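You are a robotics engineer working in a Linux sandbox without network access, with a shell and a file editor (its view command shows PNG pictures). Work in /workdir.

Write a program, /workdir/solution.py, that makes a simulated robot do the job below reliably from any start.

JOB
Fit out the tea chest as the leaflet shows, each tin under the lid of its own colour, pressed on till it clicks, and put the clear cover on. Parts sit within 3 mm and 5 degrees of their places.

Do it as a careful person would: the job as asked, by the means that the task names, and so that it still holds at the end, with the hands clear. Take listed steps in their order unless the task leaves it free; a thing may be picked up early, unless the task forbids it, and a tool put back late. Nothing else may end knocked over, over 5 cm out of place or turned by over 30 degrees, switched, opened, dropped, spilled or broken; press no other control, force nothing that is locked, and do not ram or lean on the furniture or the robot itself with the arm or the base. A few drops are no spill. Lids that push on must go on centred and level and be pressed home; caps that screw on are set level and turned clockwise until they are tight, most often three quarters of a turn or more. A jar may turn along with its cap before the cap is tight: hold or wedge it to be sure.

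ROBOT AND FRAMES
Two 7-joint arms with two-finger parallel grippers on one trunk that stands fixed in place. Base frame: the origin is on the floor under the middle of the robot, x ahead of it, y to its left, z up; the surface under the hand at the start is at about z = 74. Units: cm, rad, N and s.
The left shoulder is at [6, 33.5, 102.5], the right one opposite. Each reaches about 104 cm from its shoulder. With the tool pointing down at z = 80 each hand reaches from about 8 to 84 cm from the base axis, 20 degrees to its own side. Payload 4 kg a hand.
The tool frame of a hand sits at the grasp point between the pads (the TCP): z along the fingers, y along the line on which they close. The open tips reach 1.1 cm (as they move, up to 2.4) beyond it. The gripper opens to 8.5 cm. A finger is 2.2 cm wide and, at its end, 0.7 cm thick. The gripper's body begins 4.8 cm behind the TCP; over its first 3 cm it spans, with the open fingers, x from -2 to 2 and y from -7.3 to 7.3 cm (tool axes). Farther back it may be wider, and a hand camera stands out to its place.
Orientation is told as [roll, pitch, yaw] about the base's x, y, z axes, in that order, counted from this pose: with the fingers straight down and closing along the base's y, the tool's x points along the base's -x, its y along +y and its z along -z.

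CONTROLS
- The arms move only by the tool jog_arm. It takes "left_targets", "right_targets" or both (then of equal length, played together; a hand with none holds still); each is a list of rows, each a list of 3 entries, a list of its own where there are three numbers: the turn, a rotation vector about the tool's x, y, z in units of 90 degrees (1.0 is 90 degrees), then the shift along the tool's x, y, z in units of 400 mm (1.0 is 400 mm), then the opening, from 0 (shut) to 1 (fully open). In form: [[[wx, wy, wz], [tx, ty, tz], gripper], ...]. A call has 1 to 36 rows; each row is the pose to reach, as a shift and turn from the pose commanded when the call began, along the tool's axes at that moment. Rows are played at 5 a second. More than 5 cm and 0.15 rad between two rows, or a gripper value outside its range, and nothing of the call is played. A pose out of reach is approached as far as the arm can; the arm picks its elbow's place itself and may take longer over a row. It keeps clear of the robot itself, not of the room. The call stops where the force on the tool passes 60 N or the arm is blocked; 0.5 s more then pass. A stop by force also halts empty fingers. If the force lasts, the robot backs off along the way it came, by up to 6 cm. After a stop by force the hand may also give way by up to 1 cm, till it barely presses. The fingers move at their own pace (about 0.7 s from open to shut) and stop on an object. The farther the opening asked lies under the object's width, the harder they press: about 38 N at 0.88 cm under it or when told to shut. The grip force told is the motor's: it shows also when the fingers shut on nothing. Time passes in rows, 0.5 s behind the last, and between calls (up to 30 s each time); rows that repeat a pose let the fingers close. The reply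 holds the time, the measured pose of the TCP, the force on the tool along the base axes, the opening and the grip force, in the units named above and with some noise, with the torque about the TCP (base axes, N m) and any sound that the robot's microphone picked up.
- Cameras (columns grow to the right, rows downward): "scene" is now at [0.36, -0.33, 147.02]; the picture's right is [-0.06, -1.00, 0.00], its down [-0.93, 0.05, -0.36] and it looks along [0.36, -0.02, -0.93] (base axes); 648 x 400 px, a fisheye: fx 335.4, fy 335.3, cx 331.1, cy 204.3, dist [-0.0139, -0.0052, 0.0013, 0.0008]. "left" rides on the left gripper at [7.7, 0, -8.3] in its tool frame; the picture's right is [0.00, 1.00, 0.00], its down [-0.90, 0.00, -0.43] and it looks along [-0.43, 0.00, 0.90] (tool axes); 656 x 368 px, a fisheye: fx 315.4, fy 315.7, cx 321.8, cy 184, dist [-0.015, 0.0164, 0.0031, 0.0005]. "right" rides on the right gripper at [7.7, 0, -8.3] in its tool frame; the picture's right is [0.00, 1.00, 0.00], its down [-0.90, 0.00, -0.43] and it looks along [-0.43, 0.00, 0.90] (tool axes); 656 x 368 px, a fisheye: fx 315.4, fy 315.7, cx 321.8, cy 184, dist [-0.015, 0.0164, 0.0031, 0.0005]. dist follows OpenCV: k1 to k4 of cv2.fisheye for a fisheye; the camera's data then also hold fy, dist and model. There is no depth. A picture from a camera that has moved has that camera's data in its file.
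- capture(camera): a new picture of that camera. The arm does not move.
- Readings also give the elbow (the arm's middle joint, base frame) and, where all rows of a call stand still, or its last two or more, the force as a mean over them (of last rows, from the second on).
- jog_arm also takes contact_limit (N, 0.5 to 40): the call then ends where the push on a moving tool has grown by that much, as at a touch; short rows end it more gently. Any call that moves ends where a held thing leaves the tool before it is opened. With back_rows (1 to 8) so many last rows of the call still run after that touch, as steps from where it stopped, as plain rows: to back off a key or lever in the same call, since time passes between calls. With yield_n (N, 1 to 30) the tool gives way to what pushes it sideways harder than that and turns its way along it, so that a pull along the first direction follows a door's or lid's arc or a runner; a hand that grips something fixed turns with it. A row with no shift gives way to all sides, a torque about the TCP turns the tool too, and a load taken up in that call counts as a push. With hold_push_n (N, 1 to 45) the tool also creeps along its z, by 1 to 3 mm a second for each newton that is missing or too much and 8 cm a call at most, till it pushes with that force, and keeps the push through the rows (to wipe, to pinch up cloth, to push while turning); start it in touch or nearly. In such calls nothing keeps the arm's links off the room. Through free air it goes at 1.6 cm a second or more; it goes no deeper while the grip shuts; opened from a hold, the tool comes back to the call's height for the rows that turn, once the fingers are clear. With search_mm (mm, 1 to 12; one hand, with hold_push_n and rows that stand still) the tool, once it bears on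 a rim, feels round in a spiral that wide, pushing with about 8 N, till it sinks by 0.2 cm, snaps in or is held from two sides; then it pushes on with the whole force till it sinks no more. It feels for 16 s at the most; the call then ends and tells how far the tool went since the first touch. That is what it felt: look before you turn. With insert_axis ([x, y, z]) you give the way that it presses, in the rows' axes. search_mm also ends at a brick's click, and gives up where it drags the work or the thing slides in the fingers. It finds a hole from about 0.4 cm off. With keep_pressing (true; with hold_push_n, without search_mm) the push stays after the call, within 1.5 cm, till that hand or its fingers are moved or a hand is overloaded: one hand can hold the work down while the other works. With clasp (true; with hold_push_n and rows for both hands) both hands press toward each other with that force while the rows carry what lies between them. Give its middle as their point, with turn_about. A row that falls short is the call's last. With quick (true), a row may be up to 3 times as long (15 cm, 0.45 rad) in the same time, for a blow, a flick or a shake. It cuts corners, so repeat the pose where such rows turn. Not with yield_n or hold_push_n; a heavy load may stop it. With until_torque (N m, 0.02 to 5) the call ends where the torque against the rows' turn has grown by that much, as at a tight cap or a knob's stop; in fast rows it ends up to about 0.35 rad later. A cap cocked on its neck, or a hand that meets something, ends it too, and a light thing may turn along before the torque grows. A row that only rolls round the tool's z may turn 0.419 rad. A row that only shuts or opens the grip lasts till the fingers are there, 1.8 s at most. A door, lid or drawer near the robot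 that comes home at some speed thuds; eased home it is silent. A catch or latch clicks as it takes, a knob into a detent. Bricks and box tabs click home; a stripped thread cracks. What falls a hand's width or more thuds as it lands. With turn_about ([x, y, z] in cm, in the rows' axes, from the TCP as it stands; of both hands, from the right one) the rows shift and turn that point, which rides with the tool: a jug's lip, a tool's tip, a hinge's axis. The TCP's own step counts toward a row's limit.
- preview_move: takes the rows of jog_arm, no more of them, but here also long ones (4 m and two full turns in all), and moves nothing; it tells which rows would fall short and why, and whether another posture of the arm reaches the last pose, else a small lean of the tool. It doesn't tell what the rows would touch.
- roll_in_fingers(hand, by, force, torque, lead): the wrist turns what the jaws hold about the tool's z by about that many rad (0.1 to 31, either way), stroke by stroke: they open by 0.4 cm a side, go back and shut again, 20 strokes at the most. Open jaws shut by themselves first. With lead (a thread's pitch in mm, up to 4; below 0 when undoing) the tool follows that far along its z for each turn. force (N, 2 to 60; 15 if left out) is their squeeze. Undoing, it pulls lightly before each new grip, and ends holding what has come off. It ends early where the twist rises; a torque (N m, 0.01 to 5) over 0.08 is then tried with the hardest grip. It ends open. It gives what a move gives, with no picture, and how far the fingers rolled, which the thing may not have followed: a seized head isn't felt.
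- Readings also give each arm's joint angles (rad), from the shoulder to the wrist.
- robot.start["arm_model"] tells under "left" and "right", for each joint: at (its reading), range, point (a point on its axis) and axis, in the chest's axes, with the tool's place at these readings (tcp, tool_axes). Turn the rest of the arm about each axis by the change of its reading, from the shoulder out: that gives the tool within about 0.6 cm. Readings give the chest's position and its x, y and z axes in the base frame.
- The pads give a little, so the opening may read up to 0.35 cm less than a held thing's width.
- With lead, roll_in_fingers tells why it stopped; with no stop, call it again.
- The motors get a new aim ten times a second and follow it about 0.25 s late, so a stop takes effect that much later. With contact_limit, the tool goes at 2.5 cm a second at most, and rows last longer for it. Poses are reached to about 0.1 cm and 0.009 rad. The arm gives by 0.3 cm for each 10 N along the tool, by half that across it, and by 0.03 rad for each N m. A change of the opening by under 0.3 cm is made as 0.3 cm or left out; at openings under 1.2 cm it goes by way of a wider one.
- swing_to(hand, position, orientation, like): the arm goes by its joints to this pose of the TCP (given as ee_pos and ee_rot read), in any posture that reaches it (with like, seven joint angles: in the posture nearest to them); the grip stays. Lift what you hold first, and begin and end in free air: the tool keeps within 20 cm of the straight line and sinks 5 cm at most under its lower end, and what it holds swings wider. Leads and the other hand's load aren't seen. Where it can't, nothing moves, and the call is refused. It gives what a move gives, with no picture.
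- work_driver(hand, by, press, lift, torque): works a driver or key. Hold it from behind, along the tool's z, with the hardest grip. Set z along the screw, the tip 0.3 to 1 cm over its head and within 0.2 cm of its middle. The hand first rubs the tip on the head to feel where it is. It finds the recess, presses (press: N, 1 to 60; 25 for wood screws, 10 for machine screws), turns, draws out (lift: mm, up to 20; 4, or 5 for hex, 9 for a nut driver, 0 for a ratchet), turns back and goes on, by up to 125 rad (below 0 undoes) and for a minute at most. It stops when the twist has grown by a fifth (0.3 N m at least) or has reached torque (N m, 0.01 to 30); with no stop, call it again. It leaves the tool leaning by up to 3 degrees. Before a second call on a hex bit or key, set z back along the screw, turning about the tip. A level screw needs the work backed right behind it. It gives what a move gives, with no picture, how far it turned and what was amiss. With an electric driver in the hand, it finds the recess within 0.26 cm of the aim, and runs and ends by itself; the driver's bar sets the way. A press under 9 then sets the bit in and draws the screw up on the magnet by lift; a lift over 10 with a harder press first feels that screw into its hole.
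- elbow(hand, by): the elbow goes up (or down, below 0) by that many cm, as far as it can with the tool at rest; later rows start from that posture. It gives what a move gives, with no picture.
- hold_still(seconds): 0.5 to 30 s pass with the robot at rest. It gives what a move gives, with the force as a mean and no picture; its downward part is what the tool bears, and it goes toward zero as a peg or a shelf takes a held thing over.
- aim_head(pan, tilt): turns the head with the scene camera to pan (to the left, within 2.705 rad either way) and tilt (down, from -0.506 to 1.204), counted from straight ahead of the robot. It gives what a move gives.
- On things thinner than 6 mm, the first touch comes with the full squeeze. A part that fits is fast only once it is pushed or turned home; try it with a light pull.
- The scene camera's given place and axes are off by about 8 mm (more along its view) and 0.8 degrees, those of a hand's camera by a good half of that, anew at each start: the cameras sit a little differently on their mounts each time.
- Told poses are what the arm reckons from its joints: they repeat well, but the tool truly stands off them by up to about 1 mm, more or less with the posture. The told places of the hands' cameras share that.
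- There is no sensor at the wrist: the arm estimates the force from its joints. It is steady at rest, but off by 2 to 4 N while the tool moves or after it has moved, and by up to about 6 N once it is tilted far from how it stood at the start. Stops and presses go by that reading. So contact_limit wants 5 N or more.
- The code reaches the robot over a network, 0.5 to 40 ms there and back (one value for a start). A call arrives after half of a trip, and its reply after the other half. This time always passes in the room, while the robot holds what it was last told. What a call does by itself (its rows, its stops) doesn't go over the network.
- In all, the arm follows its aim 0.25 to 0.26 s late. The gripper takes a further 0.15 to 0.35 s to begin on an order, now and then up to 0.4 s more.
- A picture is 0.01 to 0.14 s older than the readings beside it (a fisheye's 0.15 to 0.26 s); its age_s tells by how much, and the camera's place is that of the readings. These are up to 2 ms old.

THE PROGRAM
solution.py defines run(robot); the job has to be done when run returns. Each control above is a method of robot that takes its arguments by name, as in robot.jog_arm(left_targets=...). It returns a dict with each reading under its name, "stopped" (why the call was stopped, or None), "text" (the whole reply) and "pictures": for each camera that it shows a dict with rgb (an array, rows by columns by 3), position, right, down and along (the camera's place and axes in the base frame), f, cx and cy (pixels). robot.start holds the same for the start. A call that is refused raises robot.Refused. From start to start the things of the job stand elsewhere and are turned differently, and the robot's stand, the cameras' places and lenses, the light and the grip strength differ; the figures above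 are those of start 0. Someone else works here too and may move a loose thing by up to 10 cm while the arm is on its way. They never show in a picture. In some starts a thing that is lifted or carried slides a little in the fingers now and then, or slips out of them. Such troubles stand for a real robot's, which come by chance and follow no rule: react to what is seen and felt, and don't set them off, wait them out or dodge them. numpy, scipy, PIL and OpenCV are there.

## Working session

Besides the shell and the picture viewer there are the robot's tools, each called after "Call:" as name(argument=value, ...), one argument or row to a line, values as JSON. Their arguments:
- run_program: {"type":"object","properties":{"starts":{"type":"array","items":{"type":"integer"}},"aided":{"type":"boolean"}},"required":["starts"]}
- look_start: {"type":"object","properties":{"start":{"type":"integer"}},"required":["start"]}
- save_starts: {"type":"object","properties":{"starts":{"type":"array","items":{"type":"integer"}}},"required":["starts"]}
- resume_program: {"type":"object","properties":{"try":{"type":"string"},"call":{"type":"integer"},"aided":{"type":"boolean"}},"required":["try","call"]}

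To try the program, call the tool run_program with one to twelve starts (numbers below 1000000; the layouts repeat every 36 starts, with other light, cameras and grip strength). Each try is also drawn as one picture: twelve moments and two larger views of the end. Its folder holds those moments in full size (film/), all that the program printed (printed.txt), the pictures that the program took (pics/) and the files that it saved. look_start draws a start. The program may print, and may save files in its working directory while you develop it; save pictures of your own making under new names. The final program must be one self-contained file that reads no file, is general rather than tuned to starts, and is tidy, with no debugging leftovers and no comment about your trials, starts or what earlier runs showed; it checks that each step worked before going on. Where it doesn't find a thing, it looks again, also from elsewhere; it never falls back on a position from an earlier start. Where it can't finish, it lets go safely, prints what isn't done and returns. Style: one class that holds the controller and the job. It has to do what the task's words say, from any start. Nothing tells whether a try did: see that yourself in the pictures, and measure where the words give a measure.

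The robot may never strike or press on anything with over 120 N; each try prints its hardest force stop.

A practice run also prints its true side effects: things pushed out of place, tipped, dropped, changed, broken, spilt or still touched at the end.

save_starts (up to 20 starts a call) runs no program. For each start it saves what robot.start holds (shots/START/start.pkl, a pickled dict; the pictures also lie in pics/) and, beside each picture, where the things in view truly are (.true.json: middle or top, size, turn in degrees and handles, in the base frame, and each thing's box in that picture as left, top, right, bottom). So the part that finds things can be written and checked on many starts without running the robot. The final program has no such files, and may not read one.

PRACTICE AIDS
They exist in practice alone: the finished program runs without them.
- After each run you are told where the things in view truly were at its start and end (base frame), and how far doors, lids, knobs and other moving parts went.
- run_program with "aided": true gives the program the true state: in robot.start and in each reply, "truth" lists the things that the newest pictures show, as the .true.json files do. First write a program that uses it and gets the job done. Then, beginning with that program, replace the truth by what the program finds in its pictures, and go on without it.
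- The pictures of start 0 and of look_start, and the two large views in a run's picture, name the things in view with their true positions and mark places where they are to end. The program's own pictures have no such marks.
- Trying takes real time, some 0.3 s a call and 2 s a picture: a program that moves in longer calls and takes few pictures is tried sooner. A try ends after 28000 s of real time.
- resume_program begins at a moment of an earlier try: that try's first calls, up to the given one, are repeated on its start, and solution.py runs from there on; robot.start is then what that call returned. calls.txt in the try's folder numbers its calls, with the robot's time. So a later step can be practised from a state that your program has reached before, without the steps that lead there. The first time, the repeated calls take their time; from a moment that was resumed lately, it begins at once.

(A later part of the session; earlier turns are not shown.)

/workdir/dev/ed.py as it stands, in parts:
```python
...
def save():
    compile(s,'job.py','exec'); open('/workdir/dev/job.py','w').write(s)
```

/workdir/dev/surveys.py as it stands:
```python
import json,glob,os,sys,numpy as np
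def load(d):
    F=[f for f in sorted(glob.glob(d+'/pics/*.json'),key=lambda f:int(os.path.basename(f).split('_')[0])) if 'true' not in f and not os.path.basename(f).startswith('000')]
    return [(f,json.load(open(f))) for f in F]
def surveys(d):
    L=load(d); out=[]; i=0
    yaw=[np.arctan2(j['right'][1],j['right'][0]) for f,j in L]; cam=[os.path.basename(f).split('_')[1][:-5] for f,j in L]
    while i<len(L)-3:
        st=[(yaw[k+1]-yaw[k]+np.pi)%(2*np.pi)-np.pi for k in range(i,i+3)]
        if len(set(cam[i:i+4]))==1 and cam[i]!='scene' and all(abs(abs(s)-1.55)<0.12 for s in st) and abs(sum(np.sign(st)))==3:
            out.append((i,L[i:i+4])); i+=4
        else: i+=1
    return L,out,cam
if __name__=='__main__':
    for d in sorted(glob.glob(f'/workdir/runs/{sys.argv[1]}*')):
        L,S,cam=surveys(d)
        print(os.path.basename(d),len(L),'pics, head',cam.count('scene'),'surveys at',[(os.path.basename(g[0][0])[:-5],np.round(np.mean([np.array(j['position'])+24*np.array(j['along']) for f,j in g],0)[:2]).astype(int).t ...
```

```bash
cd /workdir; ls runs/051_start1008 runs/051_start1008/film; cat dev/end040.py | cut -c1-260; python3 dev/surveys.py 051
```

```text
runs/051_start1008:
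calls.txt
film
film.png
pics
printed.txt
solution.py

runs/051_start1008/film:
00_0s.png
01_22s.png
02_62s.png
03_89s.png
04_119s.png
05_153s.png
06_206s.png
07_263s.png
08_329s.png
09_415s.png
10_550s.png
11_660s.png
import numpy as np
# chest x y yaw | 3 shorts, long, red green yellow blue white purple, scoop, cover (x y) | yaw of shorts, long, scoop, cover
D={
24:"61.6 9.7 -80|60.6 15.3 61.8 8.9 62.9 2.5 61.3 11.6 63.3 19.0 64.4 12.7 65.6 6.3 57.0 17.8 58.0 11.5 59.1 5.1 63.3 -0.4 61.5 9.7|-170 -170 -170 -80 -80 -80",
25:"57.0 0.1 -94|57.5 5.7 57.0 -0.8 56.6 -7.3 57.2 2.0 61.0 8.6 60.5 2.3 60.1 -4.3 54.4 9.2 54.1 2.7 53.6 -3.8 56.3 -10.1 57.0 0.0|177 176 176 -94 -93 87",
26:"37.2 -4.7 75|35.7 -10.1 37.4 -3.9 39.1 2.4 36.7 -6.6 31.7 -12.5 33.5 -6.2 35.2 0.0 38.1 -14.1 39.8 -7.9 41.4 -1.5 39.9 5.1 37.2 -4.7|165 165 165 75 74 -105",
27:"46.6 4.3 7|41.1 3.6 47.5 4.5 54.0 5.4 44.8 4.2 37.5 6.4 43.9 7.4 50.4 8.1 38.3 0.0 44.7 0.8 51.3 1.7 56.6 5.5 46.6 4.3|97 -83 -83 8 8 8",
28:"58.6 2.8 -89|58.5 8.4 58.6 1.9 58.7 -4.6 58.6 4.7 61.6 11.8 61.8 5.3 62.0 -1.4 55.2 11.6 55.2 5.1 55.5 -1.4 58.6 -7.5 58.5 2.7|-179 -179 -179 -89 -89 90",
29:"57.3 0.8 -89|57.3 6.4 57.4 -0.1 57.4 -6.6 57.3 2.7 60.5 9.8 60.7 3.2 60.6 -3.3 54.0 9.6 54.0 3.1 54.2 -3.5 57.4 -9.4 57.3 0.8|-179 -179 -179 -89 -89 -89",
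30:"62.4 -3.5 -88|62.2 2.0 62.4 -4.5 62.7 -11.0 62.3 -1.8 65.4 5.6 65.6 -0.9 65.8 -7.5 58.9 5.2 59.0 -1.3 59.4 -7.8 62.7 -13.7 62.4 -3.4|-178 -178 2 -88 -88 -87",
31:"53.2 -5.8 -92|53.4 -0.2 53.1 -6.7 52.8 -13.2 53.3 -3.8 56.9 2.9 56.6 -3.5 56.3 -10.2 50.3 3.2 50.0 -3.3 49.8 -9.8 52.7 -16.0 53.2 -5.8|178 178 178 -93 -92 88",
32:"62.1 4.7 -91|62.3 10.2 62.1 3.7 62.0 -2.8 62.2 6.5 65.7 13.3 65.5 7.0 65.3 0.5 59.2 13.6 59.0 7.0 58.9 0.6 61.8 -5.5 62.2 4.8|179 179 179 -91 -91 89",
33:"55.7 2.2 -91|55.8 7.7 55.7 1.2 55.6 -5.3 55.8 4.0 59.2 11.0 59.1 4.5 59.0 -2.1 52.7 11.1 52.7 4.6 52.4 -2.0 55.5 -7.9 55.8 2.1|179 179 179 -91 -91 89",
34:"49.1 1.5 -29|44.2 4.2 49.8 1.1 55.5 -2.1 47.4 2.4 43.1 8.7 48.7 5.6 54.2 2.4 39.7 3.0 45.5 -0.1 51.2 -3.4 57.8 -3.6 49.1 1.5|-119 -119 -119 -29 -29 151",
35:"63.3 -7.6 -91|63.4 -2.0 63.3 -8.5 63.1 -15.0 63.3 -5.7 66.8 1.2 66.8 -5.3 66.4 -11.8 60.3 1.3 60.3 -5.2 60.0 -11.7 63.0 -17.9 63.3 -7.6|179 178 179 -92 -92 -92"}
N="s1 s2 s3 long red green yellow blue white purple scoop cover".split()
P=np.array([-5.6,0.9,7.4,-1.85,-8.85+3.25j,-2.35+3.25j,4.15+3.25j,-8.85-3.25j,-2.35-3.25j,4.15-3.25j,10.15,0])
for k,s in D.items():
    c,p,y=[np.array(x.split(),float) for x in s.split('|')]
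    z=(p[::2]+1j*p[1::2]-c[0]-1j*c[1])*np.exp(-1j*np.radians(c[2])); e=abs(z-P)
    dy=(y-c[2]-[90,90,90,0,0,0]+90)%180-90
    o=np.argsort(-e)[:2]
    print(k,[f"{N[i]} {e[i]*10:.1f}mm" for i in o],'max turn',abs(dy).max(),'scoop turn',(y[4]-c[2]+180)%360-180)
051_start1008 90 pics, head 1 surveys at [('383_left', [51, 2])] 
051_start1009 92 pics, head 1 surveys at [('397_right', [45, -7])] 
051_start1010 92 pics, head 1 surveys at [('416_right', [57, 2])] 
051_start1011 96 pics, head 1 surveys at [('076_left', [67, 30]), ('418_right', [58, 4])] 
051_start1012 88 pics, head 1 surveys at [('378_right', [62, -3])] 
051_start1013 89 pics, head 1 surveys at [('391_right', [57, 2])] 
051_start1014 91 pics, head 1 surveys at [('413_right', [57, 2])] 
051_start1015 96 pics, head 1 surveys at [('216_left', [62, 51]), ('422_left', [48, 3])] 
051_start1016 99 pics, head 1 surveys at [('439_right', [57, 2])] 
051_start1017 116 pics, head 5 surveys at [('216_left', [43, 26]), ('235_left', [41, 16]), ('257_left', [78, 17]), ('279_right', [41, -2]), ('502_right', [62, 0])] 
051_start1018 88 pics, head 1 surveys at [('384_left', [41, -3])] 
051_start1019 88 pics, head 1 surveys at [('382_right', [44, -12])] 
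```

```bash
cd /workdir; python3 - <<'E'
s=open('dev/end040.py').read()
head,tail=s.split('D={')[0],'N="s1'+s.split('N="s1')[1]
D='''D={
1008:"50.7 1.6 -79|49.6 7.1 50.9 0.7 52.1 -5.6 50.3 3.5 52.3 10.9 53.5 4.5 54.8 -1.8 45.8 9.7 47.1 3.3 48.4 -3.1 52.7 -8.3 50.8 1.6|-169 -169 -169 -79 -79 101",
1009:"45.4 -6.9 16|40.1 -8.5 46.3 -6.7 52.6 -4.9 43.7 -7.5 36.2 -6.4 42.3 -4.5 48.6 -2.7 37.9 -12.6 44.2 -10.7 50.4 -9.0 55.1 -4.1 45.5 -7.0|106 -74 -74 16 16 17",
1010:"56.7 1.7 -91|56.9 7.2 56.8 0.7 56.7 -5.8 56.8 3.4 60.2 10.4 60.0 4.0 60.0 -2.5 53.7 10.6 53.5 4.1 53.5 -2.5 56.4 -8.5 56.8 1.6|179 179 179 -91 -91 89",
1011:"58.0 3.4 -95|58.5 9.0 57.9 2.5 57.4 -4.0 58.2 5.3 62.1 12.0 61.6 5.6 61.0 -1.0 55.4 12.5 55.0 6.1 54.5 -0.3 57.2 -6.7 58.1 3.5|175 -5 175 -95 -95 85",
1012:"62.5 -3.0 -90|62.5 2.6 62.5 -3.9 62.5 -10.4 62.6 -1.2 65.8 5.9 65.9 -0.6 65.8 -7.1 59.4 5.9 59.3 -0.7 59.4 -7.2 62.5 -13.1 62.5 -2.9|-180 -180 -180 -90 -90 90",
1013:"57.5 2.0 -90|57.6 7.6 57.5 1.1 57.5 -5.4 57.6 3.9 60.9 10.9 60.7 4.4 60.7 -2.3 54.3 10.9 54.3 4.4 54.3 -2.2 57.4 -8.1 57.6 2.1|180 180 180 -90 -90 90",
1014:"57.4 2.1 -86|57.0 7.7 57.4 1.3 57.8 -5.2 57.2 4.1 60.0 11.2 60.5 4.6 61.0 -1.7 53.7 10.8 54.0 4.2 54.5 -2.2 58.0 -8.0 57.4 2.1|-176 -176 -176 -86 -86 -86",
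1015:"48.6 3.4 174|54.1 2.9 47.6 3.5 41.2 4.2 50.5 3.2 57.1 -0.8 50.7 0.0 44.1 0.6 57.8 5.7 51.4 6.4 45.0 7.0 38.5 4.5 48.6 3.5|-96 -96 -96 174 174 -6",
1016:"57.5 2.0 -90|57.5 7.6 57.5 1.1 57.5 -5.4 57.6 3.9 60.9 10.8 60.8 4.4 60.8 -2.2 54.2 10.9 54.3 4.4 54.3 -2.2 57.5 -8.3 57.6 2.0|180 180 -180 -90 -89 -90",
1017:"61.9 0.3 -92|62.1 5.9 nan nan 61.6 -7.0 62.0 2.2 65.6 9.1 65.2 2.6 65.1 -3.9 59.0 9.3 58.8 2.9 58.6 -3.7 61.4 -9.8 62.0 0.3|178 178 178 -92 -92 -92",
1018:"40.8 -3.4 178|46.4 -3.6 39.9 -3.4 33.4 -3.1 42.7 -3.5 49.6 -7.0 43.0 -6.7 36.6 -6.5 49.9 -0.5 43.4 -0.2 36.8 0.0 30.6 -3.0 40.8 -3.4|-92 -92 88 178 178 -2",
1019:"44.1 -11.7 -179|49.7 -11.7 43.2 -11.7 36.7 -11.8 46.0 -11.7 53.1 -14.9 46.4 -14.9 40.1 -15.1 52.9 -8.4 46.5 -8.5 39.9 -8.5 34.1 -11.9 44.1 -11.8|91 -89 -89 -179 -179 1"}
'''
open('dev/end051.py','w').write(head+D+tail)
E
python3 dev/end051.py
python3 - <<'E'
from PIL import Image
import glob
ims=[]
for s in range(1008,1020):
    fs=sorted(glob.glob(f'/workdir/runs/051_start{s}/pics/*.png'))
    ims.append(Image.open(fs[-1]).convert('RGB'))
W,H=656,368
sheet=Image.new('RGB',(3*W,4*H))
for i,im in enumerate(ims): sheet.paste(im,((i%3)*W,(i//3)*H))
sheet.save('/tmp/end051.png')
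E
```

```text
1008 ['yellow 1.3mm', 'cover 1.0mm'] max turn 0.0 scoop turn 0.0
1009 ['red 2.7mm', 'blue 1.8mm'] max turn 1.0 scoop turn 0.0
1010 ['long 1.6mm', 's3 1.6mm'] max turn 0.0 scoop turn 0.0
1011 ['green 2.1mm', 'purple 1.8mm'] max turn 0.0 scoop turn 0.0
1012 ['green 1.6mm', 'blue 1.6mm'] max turn 0.0 scoop turn 0.0
1013 ['red 1.6mm', 'yellow 1.6mm'] max turn 0.0 scoop turn 0.0
1014 ['blue 1.9mm', 'long 1.7mm'] max turn 0.0 scoop turn 0.0
1015 ['purple 2.0mm', 'green 1.3mm'] max turn 0.0 scoop turn 0.0
1016 ['red 1.6mm', 'scoop 1.5mm'] max turn 1.0 scoop turn 1.0
1017 ['red 1.6mm', 'white 1.5mm'] max turn 0.0 scoop turn 0.0
1018 ['blue 1.5mm', 'white 1.4mm'] max turn 0.0 scoop turn 0.0
1019 ['scoop 1.5mm', 'red 1.4mm'] max turn 0.0 scoop turn 0.0
```

View /tmp/end051.png

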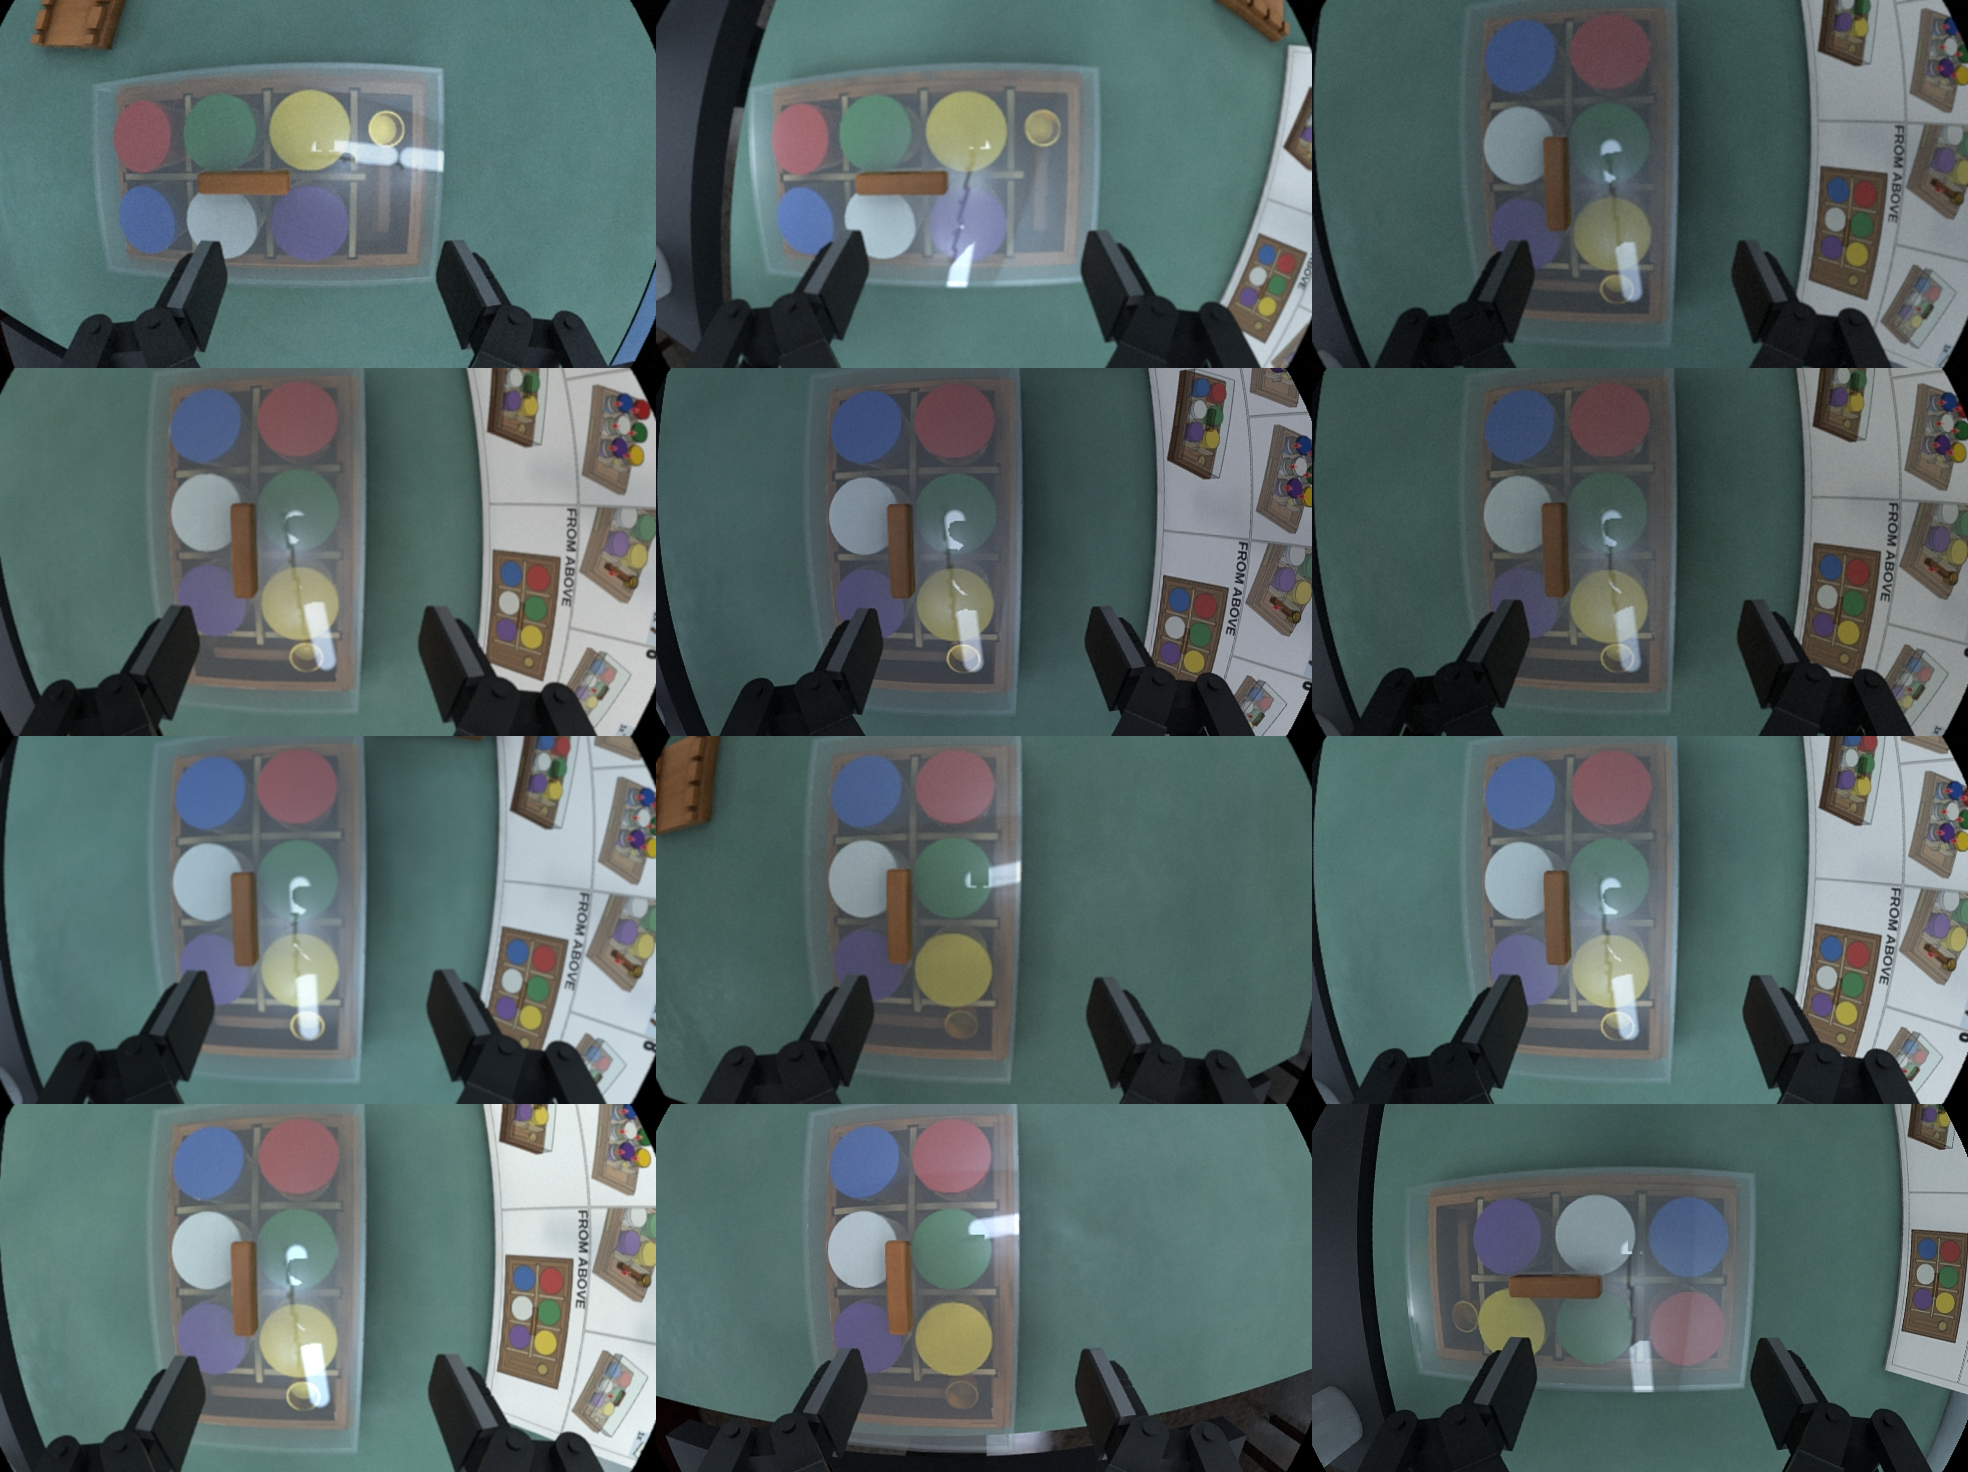

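View /workdir/runs/051_start1017/film.png

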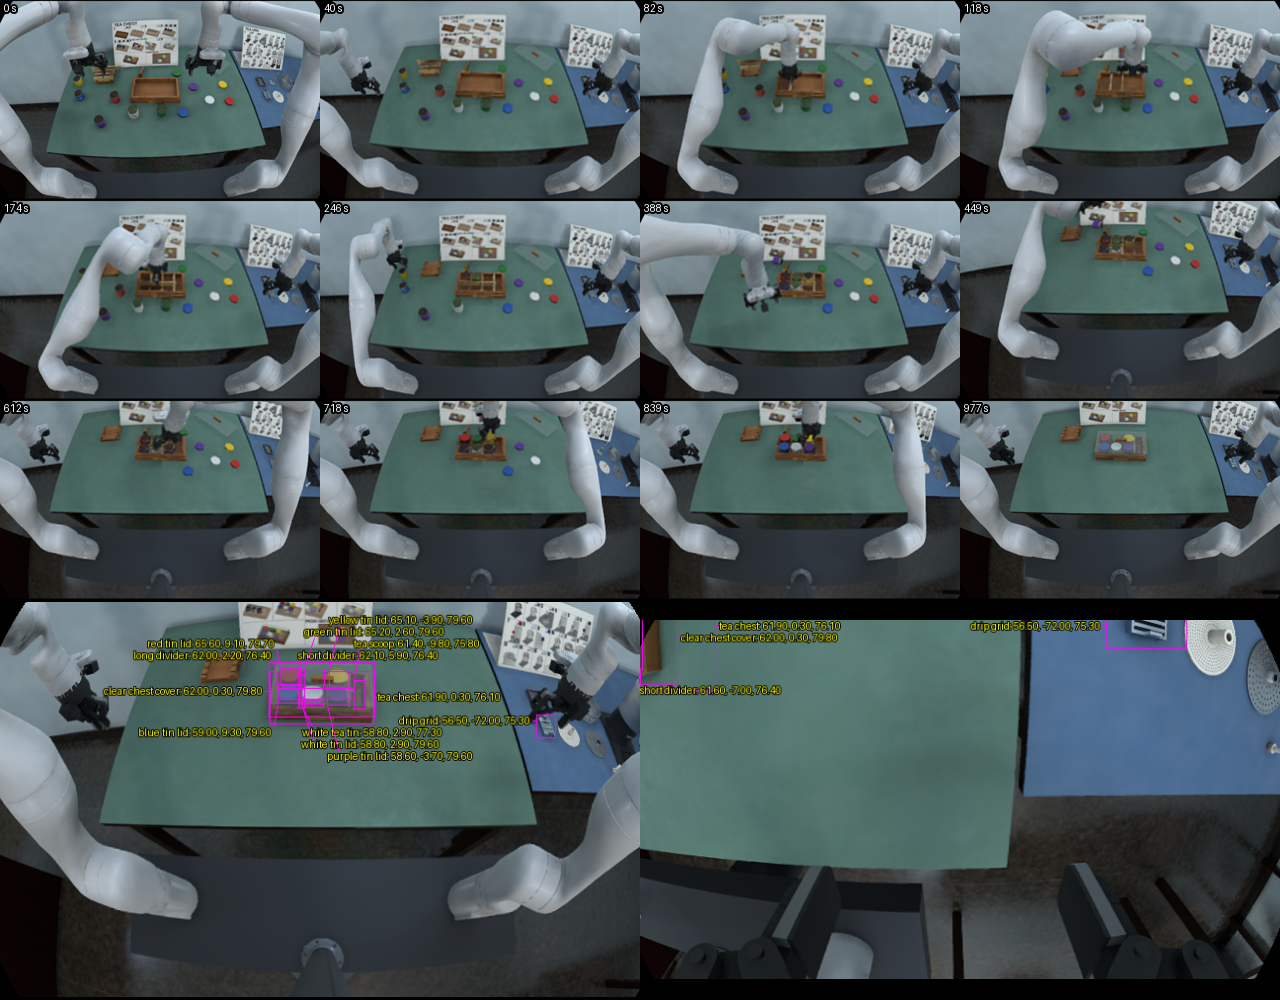

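```bash
cd /workdir; sed -n 60,76p runs/051_start1011/calls.txt | cut -c1-220; echo; sed -n 192,206p runs/051_start1015/calls.txt | cut -c1-220; echo; sed -n 190,204p runs/051_start1017/calls.txt | cut -c1-220; ls runs/051_start1011/pics | grep png | sed -n 10,26p | tr '\n' ' '; echo; ls runs/051_start1015/pics | grep png | sed -n 42,58p | tr '\n' ' '; echo;  ls runs/051_start1017/pics | grep png | sed -n 42,76p | tr '\n' ' '
```

```text
60 117.0 s capture
61 120.5 s jog_arm
62 120.5 s capture
63 124.1 s jog_arm
64 124.1 s capture
65 127.6 s jog_arm
66 127.6 s capture
67 147.0 s jog_arm
68 147.0 s capture
69 149.6 s jog_arm
70 151.3 s jog_arm
71 152.8 s jog_arm
72 153.9 s jog_arm
73 158.1 s jog_arm
74 158.1 s capture
75 159.1 s jog_arm
76 164.4 s jog_arm

192 366.6 s jog_arm
193 367.9 s jog_arm
194 369.4 s jog_arm
195 370.6 s jog_arm
196 375.6 s jog_arm
197 375.6 s capture
198 376.9 s jog_arm
199 379.6 s jog_arm
200 381.4 s jog_arm
201 382.5 s jog_arm
202 384.1 s jog_arm
203 384.1 s capture
204 385.9 s jog_arm
205 385.9 s capture
206 391.3 s jog_arm

190 368.4 s jog_arm
191 370.9 s jog_arm
192 372.4 s jog_arm
193 373.5 s jog_arm
194 378.7 s jog_arm
195 379.6 s jog_arm
196 382.9 s jog_arm
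197 388.3 s jog_arm
198 388.3 s capture
199 391.9 s jog_arm
200 391.9 s capture
201 395.5 s jog_arm
202 395.5 s capture
203 399.1 s jog_arm
204 399.1 s capture
027_left.png 030_left.png 032_left.png 035_left.png 037_left.png 046_left.png 054_left.png 061_left.png 064_left.png 067_left.png 076_left.png 079_left.png 081_left.png 084_left.png 087_left.png 094_left.png 101_left.png 
172_left.png 179_left.png 186_left.png 188_left.png 190_left.png 197_left.png 203_left.png 205_left.png 208_left.png 216_left.png 218_left.png 221_left.png 223_left.png 226_left.png 232_left.png 239_left.png 241_left.png 
172_left.png 179_left.png 186_left.png 188_left.png 190_left.png 197_left.png 203_left.png 205_left.png 207_left.png 216_left.png 218_left.png 221_left.png 223_left.png 235_left.png 237_left.png 239_left.png 241_left.png 246_scene.png 249_scene.png 252_scene.png 255_scene.png 257_left.png 259_left.png 262_left.png 264_left.png 279_right.png 281_right.png 283_right.png 285_right.png 289_left.png 292_right.png 301_left.png 303_left.png 306_right.png 312_right.png 
```

```bash
cd /workdir; python3 - <<'E'
from PIL import Image, ImageDraw
L=[('1011','067_left'),('1011','076_left'),('1011','081_left'),('1015','208_left'),('1015','216_left'),('1015','221_left'),('1017','207_left'),('1017','216_left'),('1017','259_left')]
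W,H=656,368
sheet=Image.new('RGB',(3*W,3*H))
for i,(s,n) in enumerate(L):
    im=Image.open(f'runs/051_start{s}/pics/{n}.png').convert('RGB'); ImageDraw.Draw(im).text((5,5),s+' '+n,fill='yellow'); sheet.paste(im,((i%3)*W,(i//3)*H))
sheet.save('/tmp/a.png')
E
sed -n 52,60p runs/051_start1011/calls.txt; echo;  sed -n 176,192p runs/051_start1015/calls.txt
```

```text
52 104.6 s capture
53 108.3 s jog_arm
54 110.0 s jog_arm
55 111.3 s jog_arm
56 112.4 s jog_arm
57 113.7 s jog_arm
58 114.6 s jog_arm
59 117.0 s jog_arm
60 117.0 s capture

176 327.9 s jog_arm
177 329.3 s jog_arm
178 330.8 s jog_arm
179 331.9 s jog_arm
180 332.5 s jog_arm
181 333.4 s jog_arm
182 336.0 s jog_arm
183 336.1 s capture
184 339.6 s jog_arm
185 339.7 s capture
186 343.3 s jog_arm
187 343.3 s capture
188 346.9 s jog_arm
189 347.0 s capture
190 363.9 s jog_arm
191 364.0 s capture
192 366.6 s jog_arm
```

View /tmp/a.png

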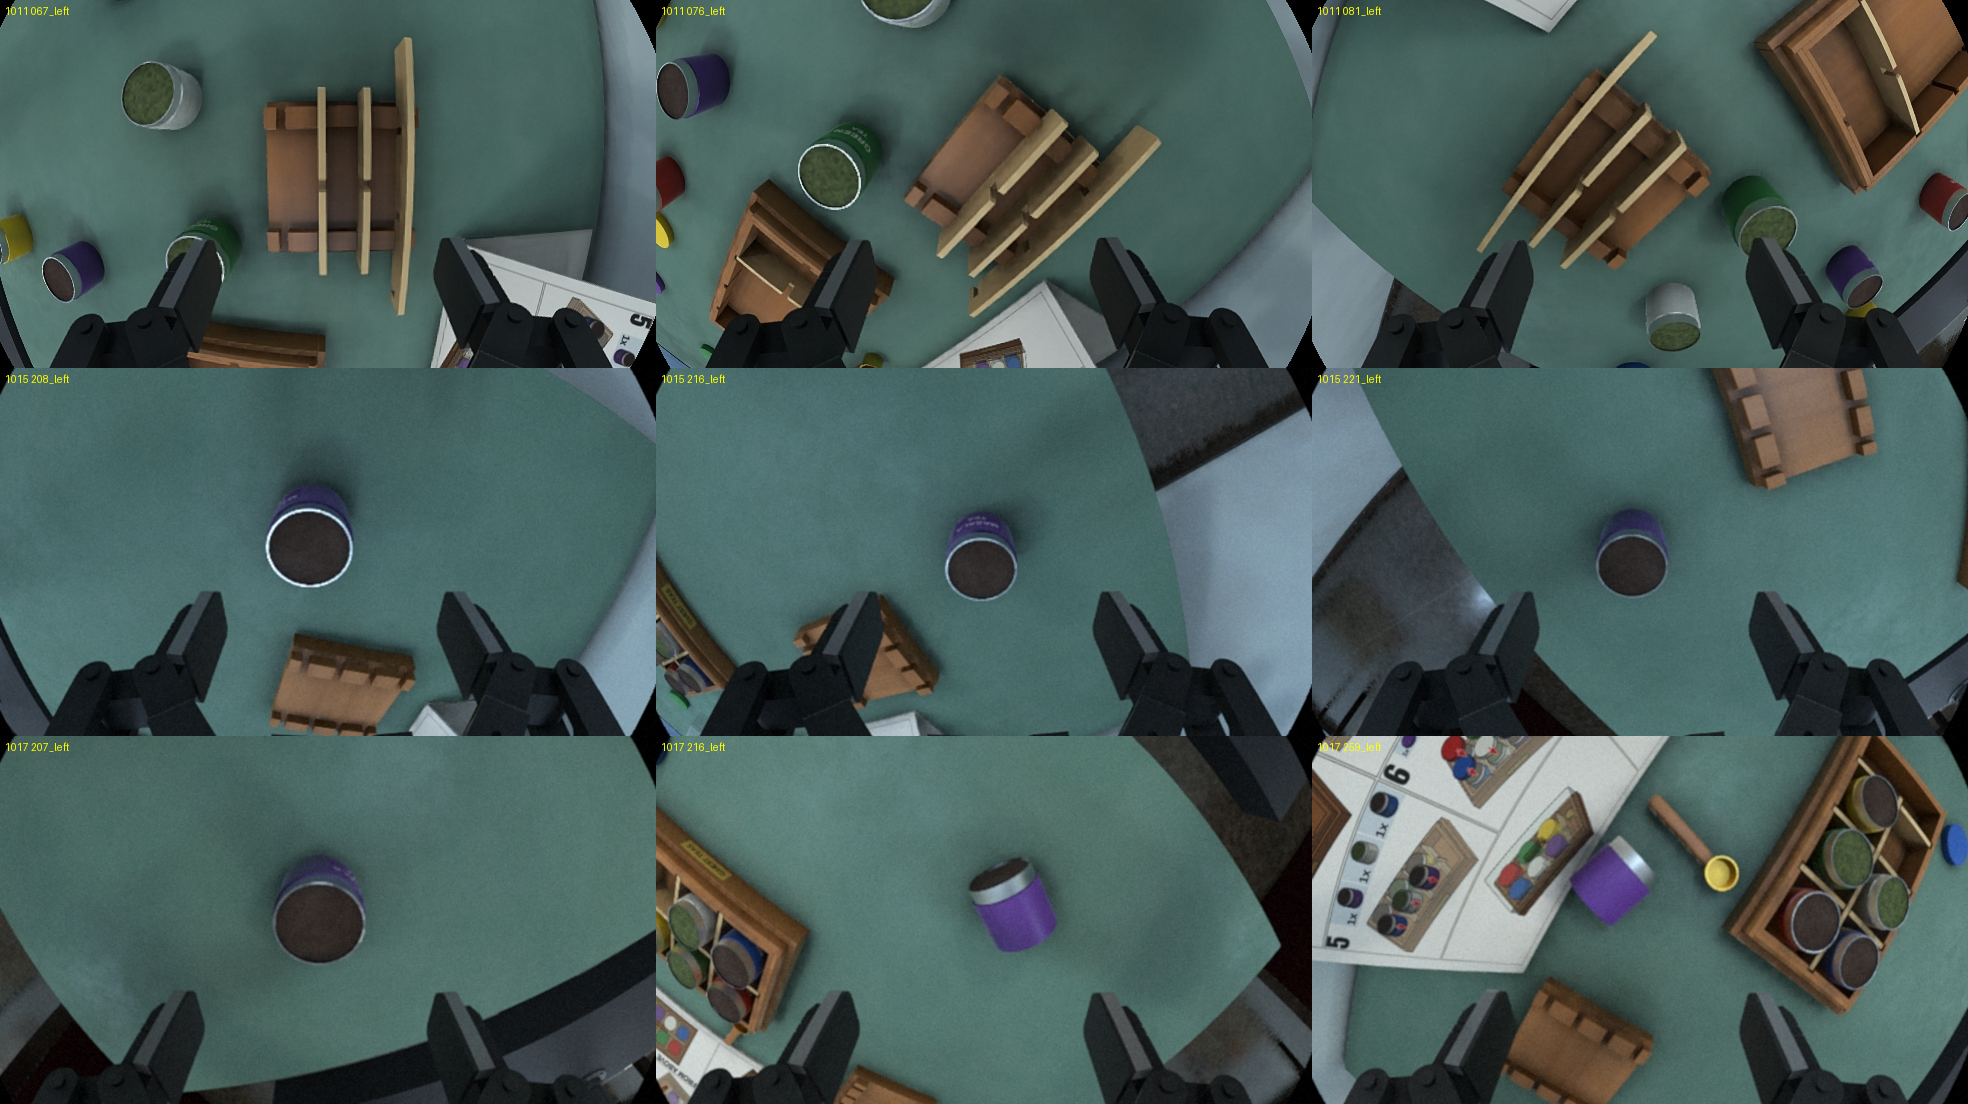

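```bash
cd /workdir; python3 - <<'E'
from PIL import Image, ImageDraw
L=['218_left','223_left','235_left','239_left','246_scene','257_left']
W,H=656,400
sheet=Image.new('RGB',(3*W,2*H))
for i,n in enumerate(L):
    im=Image.open(f'runs/051_start1017/pics/{n}.png').convert('RGB'); ImageDraw.Draw(im).text((5,5),n,fill='yellow'); sheet.paste(im,((i%3)*W,(i//3)*H))
sheet.resize((1476,600)).save('/tmp/a.png')
E
sed -n 204,222p runs/051_start1017/calls.txt | tr '\n' ';'
```

```text
204 399.1 s capture;205 414.0 s jog_arm;206 415.1 s aim_head;207 416.1 s hold_still;208 416.1 s capture;209 417.3 s aim_head;210 418.3 s hold_still;211 418.3 s capture;212 419.7 s aim_head;213 420.7 s hold_still;214 420.8 s capture;215 422.0 s aim_head;216 423.0 s hold_still;217 423.0 s capture;218 440.5 s jog_arm;219 440.5 s capture;220 444.5 s jog_arm;221 444.5 s capture;222 448.7 s jog_arm;
```

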